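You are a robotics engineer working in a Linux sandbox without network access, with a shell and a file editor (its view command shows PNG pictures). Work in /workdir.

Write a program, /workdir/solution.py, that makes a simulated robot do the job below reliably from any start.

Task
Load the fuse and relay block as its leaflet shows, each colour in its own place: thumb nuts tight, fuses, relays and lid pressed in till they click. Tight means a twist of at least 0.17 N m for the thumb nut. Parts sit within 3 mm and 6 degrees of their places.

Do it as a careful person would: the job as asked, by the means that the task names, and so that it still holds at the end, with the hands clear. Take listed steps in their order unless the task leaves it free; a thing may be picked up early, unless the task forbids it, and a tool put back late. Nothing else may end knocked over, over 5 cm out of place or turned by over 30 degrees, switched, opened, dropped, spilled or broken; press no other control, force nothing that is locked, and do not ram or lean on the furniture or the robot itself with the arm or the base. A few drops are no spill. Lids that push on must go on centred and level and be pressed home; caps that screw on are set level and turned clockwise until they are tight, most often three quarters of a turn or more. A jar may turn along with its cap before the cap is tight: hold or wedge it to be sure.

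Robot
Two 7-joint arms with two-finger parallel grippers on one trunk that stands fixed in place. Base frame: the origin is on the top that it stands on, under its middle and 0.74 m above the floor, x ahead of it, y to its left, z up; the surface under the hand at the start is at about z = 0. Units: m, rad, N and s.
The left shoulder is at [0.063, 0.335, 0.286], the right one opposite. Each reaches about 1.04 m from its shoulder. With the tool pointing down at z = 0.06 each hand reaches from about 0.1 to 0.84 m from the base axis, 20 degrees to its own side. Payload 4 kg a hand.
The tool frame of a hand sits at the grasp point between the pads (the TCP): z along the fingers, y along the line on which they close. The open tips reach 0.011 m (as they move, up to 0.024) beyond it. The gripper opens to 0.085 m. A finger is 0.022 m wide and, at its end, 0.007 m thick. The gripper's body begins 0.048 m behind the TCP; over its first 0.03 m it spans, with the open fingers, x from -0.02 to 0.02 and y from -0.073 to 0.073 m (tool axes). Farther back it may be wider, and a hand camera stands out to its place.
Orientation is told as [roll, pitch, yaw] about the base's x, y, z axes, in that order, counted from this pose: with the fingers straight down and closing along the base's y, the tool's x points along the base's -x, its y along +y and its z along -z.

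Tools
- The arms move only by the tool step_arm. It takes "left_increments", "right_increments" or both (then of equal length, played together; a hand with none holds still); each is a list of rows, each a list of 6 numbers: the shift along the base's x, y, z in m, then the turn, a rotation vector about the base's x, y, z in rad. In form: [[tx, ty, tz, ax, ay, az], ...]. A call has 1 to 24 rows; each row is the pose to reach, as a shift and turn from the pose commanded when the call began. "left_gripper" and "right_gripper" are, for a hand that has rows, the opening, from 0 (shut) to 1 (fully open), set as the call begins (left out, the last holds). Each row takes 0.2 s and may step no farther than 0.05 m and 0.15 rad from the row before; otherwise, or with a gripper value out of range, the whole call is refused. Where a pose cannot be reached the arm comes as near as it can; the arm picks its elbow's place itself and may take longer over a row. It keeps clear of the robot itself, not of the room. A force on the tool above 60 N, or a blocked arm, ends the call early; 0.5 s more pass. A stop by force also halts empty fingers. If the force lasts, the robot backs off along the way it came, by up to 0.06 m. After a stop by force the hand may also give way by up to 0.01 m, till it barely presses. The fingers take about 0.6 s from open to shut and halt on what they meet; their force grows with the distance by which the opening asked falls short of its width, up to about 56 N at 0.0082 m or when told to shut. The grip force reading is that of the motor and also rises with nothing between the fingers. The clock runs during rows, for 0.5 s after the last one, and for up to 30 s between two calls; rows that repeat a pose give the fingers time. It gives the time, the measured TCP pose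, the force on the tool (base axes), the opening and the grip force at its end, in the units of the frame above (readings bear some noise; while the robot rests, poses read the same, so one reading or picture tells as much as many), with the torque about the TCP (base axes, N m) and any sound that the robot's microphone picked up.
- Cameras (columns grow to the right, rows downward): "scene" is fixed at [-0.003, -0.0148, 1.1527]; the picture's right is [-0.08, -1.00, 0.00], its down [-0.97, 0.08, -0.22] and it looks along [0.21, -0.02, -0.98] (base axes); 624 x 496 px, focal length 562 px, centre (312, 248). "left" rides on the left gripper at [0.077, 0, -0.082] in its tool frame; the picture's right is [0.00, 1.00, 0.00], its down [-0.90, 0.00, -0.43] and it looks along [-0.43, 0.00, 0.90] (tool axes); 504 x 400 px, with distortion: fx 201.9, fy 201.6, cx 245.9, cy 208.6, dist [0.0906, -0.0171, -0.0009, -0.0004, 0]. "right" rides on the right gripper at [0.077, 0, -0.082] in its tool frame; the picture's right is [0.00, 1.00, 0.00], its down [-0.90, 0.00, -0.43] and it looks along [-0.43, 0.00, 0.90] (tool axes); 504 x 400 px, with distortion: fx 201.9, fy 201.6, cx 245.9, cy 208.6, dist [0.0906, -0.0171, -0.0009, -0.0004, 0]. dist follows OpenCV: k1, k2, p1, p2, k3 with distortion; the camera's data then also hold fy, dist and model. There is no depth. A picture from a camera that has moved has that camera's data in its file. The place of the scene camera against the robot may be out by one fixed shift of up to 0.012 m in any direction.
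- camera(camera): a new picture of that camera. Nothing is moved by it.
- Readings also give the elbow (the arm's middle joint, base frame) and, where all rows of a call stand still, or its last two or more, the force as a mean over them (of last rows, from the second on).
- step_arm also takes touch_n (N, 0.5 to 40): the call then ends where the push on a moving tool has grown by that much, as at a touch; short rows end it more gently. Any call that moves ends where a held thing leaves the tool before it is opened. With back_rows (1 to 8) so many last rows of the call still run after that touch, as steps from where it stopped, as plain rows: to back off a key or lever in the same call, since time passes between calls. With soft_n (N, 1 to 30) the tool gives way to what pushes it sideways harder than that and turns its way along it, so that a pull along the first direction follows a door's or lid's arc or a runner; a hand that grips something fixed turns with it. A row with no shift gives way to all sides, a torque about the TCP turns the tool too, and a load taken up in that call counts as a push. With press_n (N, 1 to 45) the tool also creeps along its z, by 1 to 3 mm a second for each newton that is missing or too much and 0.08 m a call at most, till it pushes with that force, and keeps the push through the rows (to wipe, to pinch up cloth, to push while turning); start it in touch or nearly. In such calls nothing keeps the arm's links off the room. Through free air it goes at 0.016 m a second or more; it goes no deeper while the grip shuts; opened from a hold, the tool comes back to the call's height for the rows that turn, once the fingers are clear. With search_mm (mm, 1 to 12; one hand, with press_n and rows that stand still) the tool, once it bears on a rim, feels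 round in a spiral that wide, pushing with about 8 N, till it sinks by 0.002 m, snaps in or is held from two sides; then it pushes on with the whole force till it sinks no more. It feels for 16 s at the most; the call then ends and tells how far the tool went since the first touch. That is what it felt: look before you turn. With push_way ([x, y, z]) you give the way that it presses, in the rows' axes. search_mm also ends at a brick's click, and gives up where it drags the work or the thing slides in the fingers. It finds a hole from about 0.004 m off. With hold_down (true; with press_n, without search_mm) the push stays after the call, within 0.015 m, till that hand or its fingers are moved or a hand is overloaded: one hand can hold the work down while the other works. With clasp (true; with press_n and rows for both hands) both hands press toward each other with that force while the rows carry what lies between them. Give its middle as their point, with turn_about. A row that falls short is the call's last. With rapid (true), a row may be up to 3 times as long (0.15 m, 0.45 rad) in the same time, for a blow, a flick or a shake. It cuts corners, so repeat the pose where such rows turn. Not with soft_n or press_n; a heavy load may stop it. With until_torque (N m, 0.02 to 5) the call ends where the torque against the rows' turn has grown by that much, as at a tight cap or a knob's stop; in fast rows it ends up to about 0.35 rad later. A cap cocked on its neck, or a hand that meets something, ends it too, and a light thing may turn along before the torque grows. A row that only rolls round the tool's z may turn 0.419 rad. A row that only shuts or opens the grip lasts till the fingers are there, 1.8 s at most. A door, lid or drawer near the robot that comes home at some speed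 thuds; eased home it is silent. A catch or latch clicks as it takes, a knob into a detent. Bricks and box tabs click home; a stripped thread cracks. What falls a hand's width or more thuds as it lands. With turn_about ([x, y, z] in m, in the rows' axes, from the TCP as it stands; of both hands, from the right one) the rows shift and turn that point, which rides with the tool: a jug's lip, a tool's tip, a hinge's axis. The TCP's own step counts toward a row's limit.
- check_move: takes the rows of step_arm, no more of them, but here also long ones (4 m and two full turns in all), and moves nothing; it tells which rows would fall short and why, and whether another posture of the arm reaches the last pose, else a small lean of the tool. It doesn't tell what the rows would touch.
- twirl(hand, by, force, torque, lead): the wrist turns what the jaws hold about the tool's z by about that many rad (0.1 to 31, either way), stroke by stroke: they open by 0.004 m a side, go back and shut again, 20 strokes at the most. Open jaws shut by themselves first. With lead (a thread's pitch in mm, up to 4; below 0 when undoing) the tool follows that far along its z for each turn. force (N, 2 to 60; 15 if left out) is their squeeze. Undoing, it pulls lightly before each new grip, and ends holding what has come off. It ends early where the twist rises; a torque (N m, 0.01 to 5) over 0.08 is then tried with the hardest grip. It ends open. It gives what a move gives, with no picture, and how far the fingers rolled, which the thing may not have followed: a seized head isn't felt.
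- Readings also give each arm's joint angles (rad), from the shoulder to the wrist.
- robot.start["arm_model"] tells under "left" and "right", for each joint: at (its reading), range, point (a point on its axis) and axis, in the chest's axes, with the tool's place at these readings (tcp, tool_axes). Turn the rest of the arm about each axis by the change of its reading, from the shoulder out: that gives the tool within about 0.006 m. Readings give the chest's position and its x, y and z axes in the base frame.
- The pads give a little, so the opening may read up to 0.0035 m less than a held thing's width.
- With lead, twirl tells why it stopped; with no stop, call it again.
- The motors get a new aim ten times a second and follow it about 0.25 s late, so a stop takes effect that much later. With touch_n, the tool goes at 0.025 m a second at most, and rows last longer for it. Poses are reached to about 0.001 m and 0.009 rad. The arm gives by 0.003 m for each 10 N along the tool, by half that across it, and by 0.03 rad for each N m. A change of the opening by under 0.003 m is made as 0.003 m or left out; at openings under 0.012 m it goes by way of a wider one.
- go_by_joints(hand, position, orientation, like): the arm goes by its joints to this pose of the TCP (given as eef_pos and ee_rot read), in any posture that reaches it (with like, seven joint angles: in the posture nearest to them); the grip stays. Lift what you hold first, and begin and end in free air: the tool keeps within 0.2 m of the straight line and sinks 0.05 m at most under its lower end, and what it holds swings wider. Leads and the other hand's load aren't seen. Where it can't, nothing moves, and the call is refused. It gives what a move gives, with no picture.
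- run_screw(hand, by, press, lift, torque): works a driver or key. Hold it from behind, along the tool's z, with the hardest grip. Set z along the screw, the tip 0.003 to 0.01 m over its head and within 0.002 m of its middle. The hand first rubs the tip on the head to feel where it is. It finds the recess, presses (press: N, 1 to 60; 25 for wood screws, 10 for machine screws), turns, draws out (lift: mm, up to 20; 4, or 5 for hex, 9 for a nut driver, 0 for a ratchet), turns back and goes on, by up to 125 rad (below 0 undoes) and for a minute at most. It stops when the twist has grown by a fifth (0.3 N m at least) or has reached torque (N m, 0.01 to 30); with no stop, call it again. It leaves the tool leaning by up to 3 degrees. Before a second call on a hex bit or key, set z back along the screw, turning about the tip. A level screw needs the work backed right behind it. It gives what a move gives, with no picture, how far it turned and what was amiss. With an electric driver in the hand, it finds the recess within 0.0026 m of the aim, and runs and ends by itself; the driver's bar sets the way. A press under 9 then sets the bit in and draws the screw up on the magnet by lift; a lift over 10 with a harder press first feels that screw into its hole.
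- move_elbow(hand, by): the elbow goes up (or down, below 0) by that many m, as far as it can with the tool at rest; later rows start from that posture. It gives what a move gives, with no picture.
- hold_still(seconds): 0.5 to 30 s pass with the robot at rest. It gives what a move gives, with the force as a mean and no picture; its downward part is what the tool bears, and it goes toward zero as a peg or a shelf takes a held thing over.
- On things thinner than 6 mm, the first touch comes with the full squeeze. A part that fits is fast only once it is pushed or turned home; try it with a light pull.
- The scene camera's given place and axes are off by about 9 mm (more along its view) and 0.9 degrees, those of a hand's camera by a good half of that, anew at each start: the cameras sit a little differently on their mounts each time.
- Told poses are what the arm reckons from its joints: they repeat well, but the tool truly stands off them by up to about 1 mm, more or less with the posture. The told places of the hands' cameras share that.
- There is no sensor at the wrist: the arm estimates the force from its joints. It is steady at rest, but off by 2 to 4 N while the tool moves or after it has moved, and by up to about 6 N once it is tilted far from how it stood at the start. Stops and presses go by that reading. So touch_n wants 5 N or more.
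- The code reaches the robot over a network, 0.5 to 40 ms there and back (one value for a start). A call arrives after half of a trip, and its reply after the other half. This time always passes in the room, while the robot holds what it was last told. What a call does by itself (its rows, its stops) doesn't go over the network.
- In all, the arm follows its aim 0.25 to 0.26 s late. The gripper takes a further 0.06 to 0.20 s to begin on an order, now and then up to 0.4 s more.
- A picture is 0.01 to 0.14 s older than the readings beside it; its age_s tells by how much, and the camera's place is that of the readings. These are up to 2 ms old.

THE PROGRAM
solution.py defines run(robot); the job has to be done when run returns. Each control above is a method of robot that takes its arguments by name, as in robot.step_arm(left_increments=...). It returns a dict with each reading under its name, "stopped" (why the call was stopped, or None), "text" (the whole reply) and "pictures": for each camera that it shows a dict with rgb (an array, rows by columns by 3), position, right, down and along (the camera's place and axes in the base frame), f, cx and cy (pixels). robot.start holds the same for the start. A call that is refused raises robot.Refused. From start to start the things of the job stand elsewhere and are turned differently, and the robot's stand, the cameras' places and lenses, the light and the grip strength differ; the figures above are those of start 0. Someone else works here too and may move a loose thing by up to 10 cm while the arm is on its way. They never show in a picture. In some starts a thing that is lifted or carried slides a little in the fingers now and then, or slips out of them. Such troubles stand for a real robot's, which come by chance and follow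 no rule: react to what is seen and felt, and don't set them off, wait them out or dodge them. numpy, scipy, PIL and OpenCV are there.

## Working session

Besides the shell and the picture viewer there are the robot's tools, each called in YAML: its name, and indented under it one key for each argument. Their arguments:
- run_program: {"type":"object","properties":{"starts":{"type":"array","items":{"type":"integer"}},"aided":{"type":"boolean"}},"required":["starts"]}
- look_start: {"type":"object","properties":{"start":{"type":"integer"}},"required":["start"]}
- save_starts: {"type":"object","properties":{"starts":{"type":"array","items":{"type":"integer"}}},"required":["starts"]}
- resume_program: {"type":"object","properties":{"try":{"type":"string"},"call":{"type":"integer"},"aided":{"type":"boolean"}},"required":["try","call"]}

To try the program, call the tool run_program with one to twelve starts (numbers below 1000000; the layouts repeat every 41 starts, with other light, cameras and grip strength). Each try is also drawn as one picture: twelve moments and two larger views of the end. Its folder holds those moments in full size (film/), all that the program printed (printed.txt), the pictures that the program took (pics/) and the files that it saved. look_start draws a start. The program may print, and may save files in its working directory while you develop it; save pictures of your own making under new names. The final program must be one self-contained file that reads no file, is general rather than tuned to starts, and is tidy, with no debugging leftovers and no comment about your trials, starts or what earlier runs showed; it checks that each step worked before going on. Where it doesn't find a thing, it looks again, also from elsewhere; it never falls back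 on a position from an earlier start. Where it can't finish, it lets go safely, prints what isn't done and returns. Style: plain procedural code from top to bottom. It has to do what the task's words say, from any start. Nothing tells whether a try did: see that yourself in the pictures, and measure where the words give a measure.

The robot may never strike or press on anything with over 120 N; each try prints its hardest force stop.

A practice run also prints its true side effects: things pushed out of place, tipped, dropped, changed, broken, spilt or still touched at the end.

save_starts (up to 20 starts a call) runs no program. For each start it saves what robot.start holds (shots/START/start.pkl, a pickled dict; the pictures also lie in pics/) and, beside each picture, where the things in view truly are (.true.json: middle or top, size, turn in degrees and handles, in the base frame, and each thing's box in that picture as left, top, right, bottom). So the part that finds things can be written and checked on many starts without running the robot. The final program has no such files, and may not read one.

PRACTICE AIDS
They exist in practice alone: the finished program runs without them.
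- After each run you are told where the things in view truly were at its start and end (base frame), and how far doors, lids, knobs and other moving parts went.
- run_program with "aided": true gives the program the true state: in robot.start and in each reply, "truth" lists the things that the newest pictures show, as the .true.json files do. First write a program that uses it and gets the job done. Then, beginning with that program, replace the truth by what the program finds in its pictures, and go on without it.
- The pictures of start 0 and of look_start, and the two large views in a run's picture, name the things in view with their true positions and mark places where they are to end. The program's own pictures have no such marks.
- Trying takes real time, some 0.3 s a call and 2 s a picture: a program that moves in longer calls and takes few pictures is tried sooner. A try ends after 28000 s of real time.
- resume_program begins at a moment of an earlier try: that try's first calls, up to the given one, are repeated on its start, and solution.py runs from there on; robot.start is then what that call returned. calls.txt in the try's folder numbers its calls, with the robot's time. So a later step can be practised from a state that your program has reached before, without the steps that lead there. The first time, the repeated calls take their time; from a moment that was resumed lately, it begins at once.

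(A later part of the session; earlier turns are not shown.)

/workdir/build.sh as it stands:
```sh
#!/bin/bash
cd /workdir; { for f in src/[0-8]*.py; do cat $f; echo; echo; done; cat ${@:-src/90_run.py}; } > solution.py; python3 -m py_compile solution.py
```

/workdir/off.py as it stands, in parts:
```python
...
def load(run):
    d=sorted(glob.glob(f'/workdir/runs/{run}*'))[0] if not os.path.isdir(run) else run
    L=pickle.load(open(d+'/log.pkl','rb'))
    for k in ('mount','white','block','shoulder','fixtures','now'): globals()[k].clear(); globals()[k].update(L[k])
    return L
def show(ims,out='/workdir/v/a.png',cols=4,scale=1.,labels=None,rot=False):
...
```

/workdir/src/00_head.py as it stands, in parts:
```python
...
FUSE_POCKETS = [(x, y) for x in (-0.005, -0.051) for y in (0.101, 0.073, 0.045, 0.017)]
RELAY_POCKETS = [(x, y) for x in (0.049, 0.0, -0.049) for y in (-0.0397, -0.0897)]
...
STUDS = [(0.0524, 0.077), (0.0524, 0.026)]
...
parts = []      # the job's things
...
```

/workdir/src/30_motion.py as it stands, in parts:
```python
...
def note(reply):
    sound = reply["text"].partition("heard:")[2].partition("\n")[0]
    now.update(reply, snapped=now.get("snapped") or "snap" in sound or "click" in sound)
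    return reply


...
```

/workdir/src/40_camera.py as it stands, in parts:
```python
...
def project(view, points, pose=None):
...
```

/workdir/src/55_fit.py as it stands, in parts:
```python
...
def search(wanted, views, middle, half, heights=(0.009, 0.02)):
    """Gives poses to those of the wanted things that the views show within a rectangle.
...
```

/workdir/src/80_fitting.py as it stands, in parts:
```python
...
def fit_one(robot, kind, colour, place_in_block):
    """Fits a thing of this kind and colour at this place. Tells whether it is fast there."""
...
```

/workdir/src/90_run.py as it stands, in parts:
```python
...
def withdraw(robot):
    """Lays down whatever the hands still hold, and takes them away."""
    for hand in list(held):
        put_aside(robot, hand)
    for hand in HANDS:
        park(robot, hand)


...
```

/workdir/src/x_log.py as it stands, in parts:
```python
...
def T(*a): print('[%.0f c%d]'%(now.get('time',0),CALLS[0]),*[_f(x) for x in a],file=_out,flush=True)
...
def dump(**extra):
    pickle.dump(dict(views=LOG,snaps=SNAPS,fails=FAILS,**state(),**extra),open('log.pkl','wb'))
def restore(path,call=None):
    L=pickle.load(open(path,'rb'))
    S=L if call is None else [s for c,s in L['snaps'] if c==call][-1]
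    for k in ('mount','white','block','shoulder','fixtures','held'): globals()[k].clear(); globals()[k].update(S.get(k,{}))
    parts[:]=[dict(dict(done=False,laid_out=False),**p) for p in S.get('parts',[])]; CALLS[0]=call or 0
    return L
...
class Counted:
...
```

```bash
cd /workdir && cat > res.sh <<'E'
#!/bin/bash
# res.sh RUNDIR CALL NSTEPS : debug build that resumes at a logged fit_one and does NSTEPS steps
cat > src/x_res.py <<F
def run(robot):
    t=time.process_time(); L=restore('/workdir/$1/log.pkl',$2); note(robot.start); robot=Counted(robot)
    colours='green blue red yellow red green yellow blue black purple purple teal teal black'.split()
    steps = ([("main fuse", "orange", (*np.mean(STUDS, 0), np.pi / 2))] + [("thumb nut", "red", (*stud, 0)) for stud in STUDS]
             + [("fuse", colour, (*pocket, np.pi / 2)) for colour, pocket in zip(colours, FUSE_POCKETS)]
             + [("relay", colour, (*pocket, 0)) for colour, pocket in zip(colours[len(FUSE_POCKETS):], RELAY_POCKETS)]
             + [("lid", "grey", (0, 0, np.pi / 2))])
    k=sum(p['done'] for p in parts)
    try:
        for s in steps[k:k+$3]:
            if not fit_one(robot,*s): break
        withdraw(robot)
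    except Exception: T(traceback.format_exc()); print('CRASH')
    T('cpu',time.process_time()-t); dump()
F
./build.sh src/90_run.py src/x_log.py src/x_res.py
E
chmod +x res.sh; ./res.sh runs/023_start9 260 1
```

```text
(no output)
```

resume_program:
  try: "023_start9"
  call: 260
  aided: true

```text
start 9: the program ran to its end; ended at 1658 s after 520 calls; force stops 0; side effects: none; picture: runs/025_start9/film.png
truly, at the start (base frame, m): main fuse middle [0.153, 0.197, 0.007], turned -95.0 degrees; maxi fuse middle [0.325, -0.289, 0.005], turned -4.0 degrees; maxi fuse middle [0.47, 0.004, 0.005], turned 114.0 degrees; maxi fuse middle [0.098, 0.051, 0.005], turned -84.0 degrees; maxi fuse middle [0.453, 0.171, 0.005], turned -131.0 degrees; maxi fuse middle [0.221, -0.023, 0.005], turned 132.0 degrees; maxi fuse middle [0.195, -0.096, 0.005], turned 26.0 degrees; maxi fuse middle [0.166, 0.083, 0.005], turned 129.0 degrees; maxi fuse middle [0.16, -0.042, 0.005], turned -166.0 degrees; plug-in relay middle [0.101, 0.157, 0.011], turned 7.0 degrees; plug-in relay middle [0.142, -0.25, 0.011], turned 158.0 degrees; plug-in relay middle [0.403, 0.005, 0.011], turned -167.0 degrees; plug-in relay middle [0.64, -0.132, 0.011], turned -85.0 degrees; plug-in relay middle [0.236, -0.307, 0.011], turned 176.0 degrees; plug-in relay middle [0.567, -0.14, 0.011], turned -173.0 degrees; thumb nut middle [0.168, 0.276, 0.013], turned 8.0 degrees
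truly, at the end (base frame, m): main fuse middle [0.376, 0.211, 0.059], turned -90.0 degrees; maxi fuse middle [0.325, -0.289, 0.005], turned -4.0 degrees; maxi fuse middle [0.47, 0.004, 0.005], turned 114.0 degrees; maxi fuse middle [0.098, 0.051, 0.005], turned -84.0 degrees; maxi fuse middle [0.453, 0.171, 0.005], turned -131.0 degrees; maxi fuse middle [0.221, -0.023, 0.005], turned 132.0 degrees; maxi fuse middle [0.195, -0.096, 0.005], turned 26.0 degrees; maxi fuse middle [0.166, 0.083, 0.005], turned 129.0 degrees; maxi fuse middle [0.16, -0.042, 0.005], turned -166.0 degrees; plug-in relay middle [0.075, 0.145, 0.011], turned -5.0 degrees; plug-in relay middle [0.142, -0.25, 0.011], turned 158.0 degrees; plug-in relay middle [0.403, 0.005, 0.011], turned -167.0 degrees; plug-in relay middle [0.64, -0.132, 0.011], turned -85.0 degrees; plug-in relay middle [0.236, -0.307, 0.011], turned 176.0 degrees; plug-in relay middle [0.567, -0.14, 0.011], turned -173.0 degrees; thumb nut middle [0.377, 0.237, 0.066], turned -24.0 degrees
```

```bash
cd /workdir && cat runs/025_start9/trace.txt | cut -c1-210
```

```text
[595 c260] == red thumb nut [52.4, 26.0]
[692 c322]   closer [163.6, 280.1, 12.5] up[0.0, 0.0, -1.0] true-bel [1.4, -0.1, 0.5] tilt 180 yaw 85.0
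[692 c322]   looked for red thumb nut [163.6, 280.1, 12.5] up[0.0, 0.0, -1.0] None true-bel [1.4, -0.1, 0.5] tilt 180 yaw 85.0
[692 c322]   take left stage [163.6, 280.1, 12.5] up[0.0, 0.0, -1.0] v1.6 w25 gap8 tilt60
[708 c329]     refit [-0.1, -1.1, 0.0] 0.0deg fill 0.45 true-bel [1.5, 0.9, 0.5] tilt 180 yaw 85.0
[727 c339]   !lost red thumb nut [173.6, 198.2, 11.4] False
[727 c339]     set down True [173.6, 198.2, 11.4] None
[748 c357]   closer [174.2, 201.0, 12.2] up[0.0, 1.0, 0.0] true-bel [1.8, 1.0, -0.2] tilt 90 yaw -180.0
[748 c357]   looked for red thumb nut [174.2, 201.0, 12.2] up[0.0, 1.0, 0.0] None true-bel [1.8, 1.0, -0.2] tilt 90 yaw -180.0
[748 c357]   take right stage [174.2, 201.0, 12.2] up[0.0, 1.0, 0.0] v3.9 w25 gap8 tilt0
[759 c362]     unwind left [-0.07, 0.33, 1.02, 1.52, -0.28, 1.45, 0.3] [-0.82, 0.23, -0.03, 1.45, 0.01, 1.46, -0.01]
[768 c368]     refit [1.9, 0.5, 0.0] 0.7deg fill 0.80 true-bel [-0.0, 0.5, -0.2] tilt 90 yaw -180.0
[778 c375]       step p [174.1, 217.2, 107.9] F [-0.1, -1.3, -0.1] w 0.0 | stopped in row 6 (right hand): the held thing left the tool
[778 c375]    !travel failed right [0.173, 0.228, 0.068] stopped in row 6 (right hand): the held thing left the tool; the commanded pose is now the measured one [1.24, 0.69, -0.12, 1.58, -0.01, 0.72, 0.27]
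[778 c375]   !lost red thumb nut [174.1, 217.2, 107.9] True
[780 c376]     set down True [173.2, 238.2, 14.6] None
[809 c396]   closer [133.1, 149.0, 12.2] up[0.0, 1.0, 0.0] true-bel [-0.1, -1.0, -0.2] tilt 90 yaw -28.0
[809 c396]   looked for red thumb nut [133.1, 149.0, 12.2] up[0.0, 1.0, 0.0] None true-bel [-0.1, -1.0, -0.2] tilt 90 yaw -28.0
[809 c396]   take left stage [133.1, 149.0, 12.2] up[0.0, 1.0, 0.0] v-0.1 w25 gap8 tilt30
[824 c403]     refit [-0.6, 1.0, 0.0] 2.0deg fill 0.79 true-bel [0.5, -2.0, -0.2] tilt 90 yaw -28.0
[833 c410]       step p [147.1, 127.2, 158.8] F [0.3, 2.2, -1.4] w 0.0 | stopped in row 3 (left hand): the held thing left the tool
[833 c410]    !travel failed left [0.458, 0.102, 0.073] stopped in row 3 (left hand): the held thing left the tool; the commanded pose is now the measured one [0.12, 0.6, -1.0, 2.09, 0.15, 1.1, 0.8]
[833 c410]   !lost red thumb nut [147.1, 127.2, 158.8] True
[834 c411]     set down True [454.6, 80.6, 14.6] None
[859 c429]   closer [205.2, 243.5, 12.2] up[0.0, 1.0, 0.0] true-bel [0.8, 0.5, -0.2] tilt 90 yaw -152.0
[859 c429]   looked for red thumb nut [205.2, 243.5, 12.2] up[0.0, 1.0, 0.0] None true-bel [0.8, 0.5, -0.2] tilt 90 yaw -152.0
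[859 c429]   take right stage [205.2, 243.5, 12.2] up[0.0, 1.0, 0.0] v4.1 w25 gap8 tilt0
[871 c435]     refit [0.5, 0.5, 0.0] 4.1deg fill 0.79 true-bel [0.3, -0.0, -0.2] tilt 90 yaw -152.0
[889 c445]   !lost red thumb nut [453.2, 240.6, 12.7] False
[889 c445]     set down True [453.2, 240.6, 12.7] None
[926 c465]   closer [337.5, 319.2, 12.5] up[0.0, 0.0, 1.0] true-bel [39.5, -82.2, 54.5] tilt 0 yaw -24.0
[926 c465]   looked for red thumb nut [337.5, 319.2, 12.5] up[0.0, 0.0, 1.0] None true-bel [39.5, -82.2, 54.5] tilt 0 yaw -24.0
[926 c465]   take left direct [337.5, 319.2, 12.5] up[0.0, 0.0, 1.0] v2.0 w25 gap8 tilt0
[936 c471]     refit [-9.9, 14.3, 0.0] 0.0deg fill -1.00 true-bel [49.4, -96.6, 54.5] tilt 0 yaw -24.0
[936 c471]   !lost red thumb nut [337.5, 319.2, 12.5] False
[936 c471]   !take failed
[967 c491]   closer [448.3, 247.3, 12.2] up[0.0, 1.0, 0.0] true-bel [0.7, 0.7, -0.2] tilt 90 yaw -149.0
[967 c491]   looked for red thumb nut [448.3, 247.3, 12.2] up[0.0, 1.0, 0.0] None true-bel [0.7, 0.7, -0.2] tilt 90 yaw -149.0
[967 c491]   take left stage [448.3, 247.3, 12.2] up[0.0, 1.0, 0.0] v1.5 w25 gap8 tilt0
[970 c494]     refit [0.2, 0.3, 0.0] 0.6deg fill 0.81 true-bel [0.4, 0.3, -0.2] tilt 90 yaw -149.0
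[992 c505]   !lost red thumb nut [531.5, 441.3, 14.6] False
[992 c505]     set down True [531.5, 441.3, 14.6] None
[1039 c527]   closer [542.4, 426.6, 12.2] up[0.0, 1.0, 0.0] true-bel [0.6, -0.6, -0.2] tilt 90 yaw -168.0
[1039 c527]   looked for red thumb nut [542.4, 426.6, 12.2] up[0.0, 1.0, 0.0] None true-bel [0.6, -0.6, -0.2] tilt 90 yaw -168.0
[1039 c527]   take left stage [542.4, 426.6, 12.2] up[0.0, 1.0, 0.0] v0.4 w25 gap8 tilt15
[1048 c531]     refit [0.6, -1.0, 0.0] 0.6deg fill 0.86 true-bel [0.1, 0.4, -0.2] tilt 90 yaw -168.0
[1065 c541]   !lost red thumb nut [452.9, 280.6, 14.6] False
[1065 c541]     set down True [452.9, 280.6, 14.6] None
[1095 c562]   closer [464.8, 258.8, 12.2] up[0.0, 1.0, 0.0] true-bel [0.2, -0.8, -0.2] tilt 90 yaw 171.0
[1095 c562]   looked for red thumb nut [464.8, 258.8, 12.2] up[0.0, 1.0, 0.0] None true-bel [0.2, -0.8, -0.2] tilt 90 yaw 171.0
[1095 c562]   take left stage [464.8, 258.8, 12.2] up[0.0, 1.0, 0.0] v3.5 w25 gap8 tilt30
[1106 c566]     refit [-0.8, 1.8, 0.0] 1.0deg fill 0.68 true-bel [1.1, -2.6, -0.2] tilt 90 yaw 171.0
[1124 c577]     refit [-0.9, -0.3, 0.0] 0.0deg fill 0.70 true-bel [1.4, 0.0, 0.5] tilt 0 yaw 147.0
[1124 c577]     set down True [531.5, 441.3, 12.5] [-0.9, -0.3, 0.0]
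[1124 c577]   take left direct [530.6, 441.0, 12.5] up[0.0, 0.0, 1.0] v2.3 w25 gap8 tilt0
[1128 c580]     refit [0.2, -0.3, 0.0] 0.0deg fill 0.65 true-bel [1.2, 0.3, 0.5] tilt 0 yaw 147.0
[1138 c587]       step p [436.4, 241.3, 133.8] F [-0.2, 2.1, 0.1] w 0.0 | heard: thud stopped in row 8 (left hand): the held thing left the tool
[1138 c587]    !travel failed left [0.376, 0.186, 0.136] stopped in row 8 (left hand): the held thing left the tool; the commanded pose is now the measured one [0.73, 0.47, 0.68, 1.98, -0.39, 0.82, 0.17]
[1138 c587]   !lost red thumb nut [436.4, 241.3, 133.8] True
[1166 c607]   closer [503.8, 266.8, 12.2] up[0.0, 1.0, 0.0] true-bel [2.2, -0.8, -0.2] tilt 90 yaw -165.0
[1166 c607]   looked for red thumb nut [503.8, 266.8, 12.2] up[0.0, 1.0, 0.0] None true-bel [2.2, -0.8, -0.2] tilt 90 yaw -165.0
[1166 c607]   take left stage [503.8, 266.8, 12.2] up[0.0, 1.0, 0.0] v2.5 w25 gap8 tilt30
[1170 c610]     refit [0.1, -0.2, 0.0] 0.5deg fill 0.74 true-bel [2.1, -0.6, -0.2] tilt 90 yaw -165.0
[1176 c614]       step p [493.4, 252.7, 40.5] F [2.2, 1.6, -1.4] w 0.0 | stopped in row 3 (left hand): the held thing left the tool
[1176 c614]   !lost red thumb nut [493.4, 252.7, 40.5] True
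[1177 c615]   !take failed
[1211 c635]   closer [516.2, 270.2, 12.2] up[0.0, 1.0, 0.0] true-bel [0.8, -0.2, -0.2] tilt 90 yaw -1.0
[1211 c635]   looked for red thumb nut [516.2, 270.2, 12.2] up[0.0, 1.0, 0.0] None true-bel [0.8, -0.2, -0.2] tilt 90 yaw -1.0
[1211 c635]   take right stage [516.2, 270.2, 12.2] up[0.0, 1.0, 0.0] v-2.9 w25 gap3 tilt30
[1224 c640]     unwind left [0.08, 0.46, 1.36, 1.53, -0.44, 1.52, 0.48] [-0.82, 0.24, -0.03, 1.44, 0.01, 1.46, -0.0]
[1233 c646]     refit [1.7, 0.8, 0.0] 13.8deg fill 0.62 true-bel [-0.8, -1.0, -0.2] tilt 90 yaw -1.0
[1239 c649]   !lost red thumb nut [503.1, 270.6, 42.9] True
[1240 c650]   !take failed
[1279 c671]   closer [522.2, 271.2, 12.2] up[0.0, 1.0, 0.0] true-bel [-0.2, -1.2, -0.2] tilt 90 yaw -15.0
[1279 c671]   looked for red thumb nut [522.2, 271.2, 12.2] up[0.0, 1.0, 0.0] None true-bel [-0.2, -1.2, -0.2] tilt 90 yaw -15.0
[1279 c671]   !nudge red thumb nut [522.2, 271.2, 12.2] up[0.0, 1.0, 0.0] ('left', [515.1, 242.7, 38.4], [0.3, -0.0, -0.96], [0.0, 39.0, 0.0])
[1306 c680]   !lost red thumb nut [522.8, 310.4, 12.5] True
[1345 c701]   closer [523.3, 306.5, 12.2] up[0.0, 1.0, 0.0] true-bel [0.7, -1.5, -1.2] tilt 71 yaw 20.0
[1345 c701]   looked for red thumb nut [523.3, 306.5, 12.2] up[0.0, 1.0, 0.0] None true-bel [0.7, -1.5, -1.2] tilt 71 yaw 20.0
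[1345 c701]   take left stage [523.3, 306.5, 12.2] up[0.0, 1.0, 0.0] v-0.9 w25 gap8 tilt30
[1353 c705]     refit [-0.3, -0.5, 0.0] 5.1deg fill 0.66 true-bel [1.0, -1.0, -1.2] tilt 71 yaw 20.0
[1370 c715]   !lost red thumb nut [452.9, 280.6, 12.2] False
[1370 c715]     set down True [452.9, 280.6, 12.2] None
[1403 c736]   closer [449.2, 280.0, 12.2] up[0.0, 1.0, 0.0] true-bel [0.8, 1.0, -0.2] tilt 90 yaw -133.0
[1403 c736]   looked for red thumb nut [449.2, 280.0, 12.2] up[0.0, 1.0, 0.0] None true-bel [0.8, 1.0, -0.2] tilt 90 yaw -133.0
[1403 c736]   take left stage [449.2, 280.0, 12.2] up[0.0, 1.0, 0.0] v-0.4 w25 gap8 tilt30
[1412 c740]     refit [1.9, -0.1, 0.0] 1.3deg fill 0.70 true-bel [-1.1, 1.1, -0.2] tilt 90 yaw -133.0
[1433 c752]     refit [-1.2, 0.2, 0.0] 0.0deg fill 0.69 true-bel [0.8, 0.5, 0.5] tilt 0 yaw 57.0
[1433 c752]     set down True [531.5, 441.3, 12.5] [-1.2, 0.2, 0.0]
[1433 c752]   take left direct [530.2, 441.5, 12.5] up[0.0, 0.0, 1.0] v2.3 w25 gap8 tilt0
[1439 c755]     refit [0.6, -0.2, 0.0] 0.0deg fill 0.67 true-bel [0.1, 0.7, 0.5] tilt 0 yaw 57.0
[1449 c762]     held: seen [0, 0, 0] 0mrad true-bel [0.0, 0.6, 0.3] tilt 0 yaw 59.0
[1455 c765]     in [0.3, -0.5, 0.6]
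[1456 c767]       twirl 12.008 [376.6, 185.6, 94.5] None [-0.32, 0.28, -0.29]
[1504 c769]       twirl 12.008 [376.9, 185.7, 93.8] None [-0.22, 0.07, -0.19]
[1565 c771]       twirl 12.008 [376.5, 184.7, 94.4] None [-0.23, 0.38, -0.18]
[1614 c773]       twirl 1.641 [376.6, 185.5, 95.9] the twist at the wrist rose to the torque asked for [-0.23, 0.02, -0.27]
[1639 c775]       twirl 0.017 [376.7, 185.6, 95.6] the twist at the wrist rose to the torque asked for [-0.04, 0.23, -0.08]
[1650 c775]     tight True p [376.7, 185.6, 95.6] F [1.1, 1.7, -1.7] w 35.9 | fingers rolled: 0.017 strokes: 2 stopped: the twist at the wrist rose to the torque asked for
[1658 c780] cpu 71.5524
```

```bash
cd /workdir && cat > slips.py <<'E'
import sys,re,collections
tot=collections.Counter(); sl=collections.Counter()
for d in sys.argv[1:]:
    kind=None; n=0; out=[]; last=''
    for l in open(d+'/trace.txt'):
        m=re.search(r'== \w+ (.*) \[',l)
        if m: kind=m.group(1)
        if re.search(r'\]   take ',l): n+=1; tot[kind]+=1; last=' '.join(l.split()[3:5]+l.split()[-4:]); t0=float(l[1:].split()[0])
        if 'left the tool' in l and ' step ' in l:
            sl[kind]+=1; out.append('#%d %s [%s] z%s %s'%(n,kind,last,re.search(r'p \[.*?, .*?, (.*?)\]',l).group(1),re.search(r'row \d+',l).group(0)))
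    print(d[5:],n,'takes;',' | '.join(out))
print(tot,sl)
E
python3 slips.py runs/019_* runs/021_* runs/023_* runs/025_*
```

```text
019_start0 31 takes; 
019_start1 28 takes; 
019_start17 29 takes; 
019_start2 26 takes; 
019_start3 36 takes; 
019_start7 15 takes; #10 fuse [right direct v-1.0 w29 gap8 tilt60] z123.9 row 8
021_start19 33 takes; 
021_start2 27 takes; 
021_start28 29 takes; 
021_start4 33 takes; 
021_start5 44 takes; #4 thumb nut [right direct v2.1 w25 gap8 tilt0] z80.2 row 3 | #16 fuse [right stage v2.0 w29 gap8 tilt0] z190.5 row 24 | #20 fuse [left direct v0.2 w29 gap8 tilt60] z152.9 row 13 | #21 fuse [right stage v0.4 w29 gap8 tilt15] z59.2 row 7 | #28 relay [left direct v3.0 w28 gap8 tilt60] z172.7 row 10 | #39 relay [left direct v3.0 w28 gap8 tilt60] z149.3 row 18
021_start7 32 takes; #25 relay [left direct v3.0 w28 gap8 tilt0] z145.1 row 8
023_start10 31 takes; 
023_start11 33 takes; 
023_start12 32 takes; 
023_start13 32 takes; 
023_start14 28 takes; 
023_start15 22 takes; #4 thumb nut [left stage v4.4 w25 gap8 tilt0] z89.0 row 16 | #11 thumb nut [left stage v4.2 w25 gap8 tilt0] z91.7 row 16 | #12 thumb nut [left stage v4.4 w25 gap8 tilt0] z129.5 row 3 | #17 thumb nut [left stage v4.2 w25 gap8 tilt0] z91.2 row 8 | #18 thumb nut [right stage v4.2 w25 gap8 tilt0] z85.7 row 6 | #18 thumb nut [right stage v4.2 w25 gap8 tilt0] z98.1 row 7 | #18 thumb nut [right stage v4.2 w25 gap8 tilt0] z93.3 row 5 | #19 thumb nut [right stage v4.2 w25 gap8 tilt0] z88.1 row 8
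023_start16 33 takes; 
023_start18 47 takes; 
023_start20 45 takes; 
023_start6 5 takes; #2 thumb nut [right direct v2.1 w25 gap8 tilt0] z123.5 row 7
023_start8 32 takes; 
023_start9 4 takes; #2 thumb nut [right stage v4.1 w25 gap8 tilt15] z126.7 row 5
025_start9 14 takes; #2 thumb nut [right stage v3.9 w25 gap8 tilt0] z107.9 row 6 | #3 thumb nut [left stage v-0.1 w25 gap8 tilt30] z158.8 row 3 | #9 thumb nut [left direct v2.3 w25 gap8 tilt0] z133.8 row 8 | #10 thumb nut [left stage v2.5 w25 gap8 tilt30] z40.5 row 3
Counter({'fuse': 379, 'relay': 185, 'thumb nut': 108, 'main fuse': 30, 'lid': 19}) Counter({'thumb nut': 15, 'fuse': 4, 'relay': 3})
```

```bash
cd /workdir && cat > t30.py <<'E'
exec(open('off.py').read())
L=load('runs/025_start9'); ims=[]
V=[v for v in L['views'] if 889<v['time']<=927]; print([(v['tag'],round(v['time'])) for v in V])
parts[:]=V[0]['state']['parts']; part=[p for p in parts if p['kind']=='thumb nut' and not p['pose']][0]
f=fit_thing
def fit_thing(p,views,pos,*a):
    r=f(p,views,pos,*a); print('    spot',p['kind'],(pos*1e3).round(),r[0] and ((r[0][0]*1e3).round(1),r[0][1][2]),'%.0f %.2f'%(r[1]*1e6,r[2])); return r
search([part],V[:3],np.array([.453,.24,.015]),(.158,.158),(0.009, 0.02, 0.03, 0.054)); print(part['pose'])
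for v in V:
    im=v['rgb'].copy()
    for p in ((.3375,.3192,.0125),(.448,.247,.012)):
        px=project(v,np.array([p]))[0]; cv2.circle(im,tuple(px.astype(int)),20,(255,255,0),1)
    ims.append(im)
show(ims,cols=3,scale=.9)
E
python3 t30.py
```

```text
[('close_ups', 896), ('close_ups', 899), ('close_ups', 908), ('close_ups', 918), ('close_ups', 923), ('close_ups', 926)]
    spot fuse [339. 309.  30.] (array([327.2, 328.6,   4.5]), array([1., 0., 0.])) -1 -0.00
    spot fuse [336. 324.  20.] (array([324.6, 323.3,   4.5]), array([1., 0., 0.])) 4 0.00
    spot fuse [330. 339.   9.] (array([323.5, 336.4,   4.5]), array([1., 0., 0.])) 852 0.69
    spot fuse [444. 255.  20.] (array([443.8, 254.7,  17. ]), array([ 0.,  0., -1.])) 79 0.12
    spot fuse [312. 336.   9.] (array([323.5, 336.4,   4.5]), array([1., 0., 0.])) 851 0.69
    spot fuse [354. 264.  54.] (array([358.6, 263.2,  54. ]), array([ 0.,  0., -1.])) -59 -0.11
    spot fuse [318. 321.  20.] (array([313.4, 321.5,   4.5]), array([1., 0., 0.])) 5 0.01
    spot fuse [348. 333.   9.] (array([330.2, 334.8,   4.5]), array([1., 0., 0.])) 2 0.00
    spot fuse [354. 318.  20.] (array([335. , 330.6,   4.5]), array([1., 0., 0.])) -6 -0.01
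    spot fuse [396. 234.  54.] (array([385.2, 225.5,  49. ]), array([1., 0., 0.])) -182 -0.20
    spot fuse [354. 243.  54.] (array([372.9, 237.8,  64.3]), array([0.01, 0.8 , 0.6 ])) 22 0.03
    spot fuse [429. 219.   9.] (array([412.9, 218.3,   4.5]), array([1., 0., 0.])) -366 -0.42
    spot fuse [411. 255.  54.] (array([430.3, 253.9,   4.5]), array([1., 0., 0.])) -145 -0.30
    spot fuse [426. 252.  30.] (array([438.2, 250.5,  14.5]), array([0., 1., 0.])) 87 0.16
    spot fuse [414. 225.  30.] (array([396.2, 220.4,   4.5]), array([1., 0., 0.])) -129 -0.19
    spot thumb nut [327. 339.   9.] (array([338.3, 319.1,  12.5]), array([0., 0., 1.])) 753 0.54
    spot thumb nut [336. 324.  20.] (array([328.9, 320.5,  12.2]), array([0., 1., 0.])) 0 0.00
    spot thumb nut [444. 255.   9.] (array([448.1, 247.8,  12.2]), array([0., 1., 0.])) 567 0.73
    spot thumb nut [441. 249.  30.] (array([448.1, 247.8,  12.2]), array([0., 1., 0.])) 434 0.73
    spot thumb nut [354. 267.  54.] (array([321.7, 278.1,  61.8]), array([ 0.41, -0.69, -0.59])) 6 0.01
    spot thumb nut [396. 234.  54.] (array([393.8, 243.7,  60.2]), array([ 0.48, -0.81, -0.34])) 18 0.02
    spot thumb nut [429. 222.   9.] (array([407.1, 222.4,  12.5]), array([0., 0., 1.])) -328 -0.35
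(array([0.34, 0.32, 0.01]), array([[-0.75,  0.66,  0.  ],
       [-0.66, -0.75,  0.  ],
       [ 0.  ,  0.  ,  1.  ]]))
```

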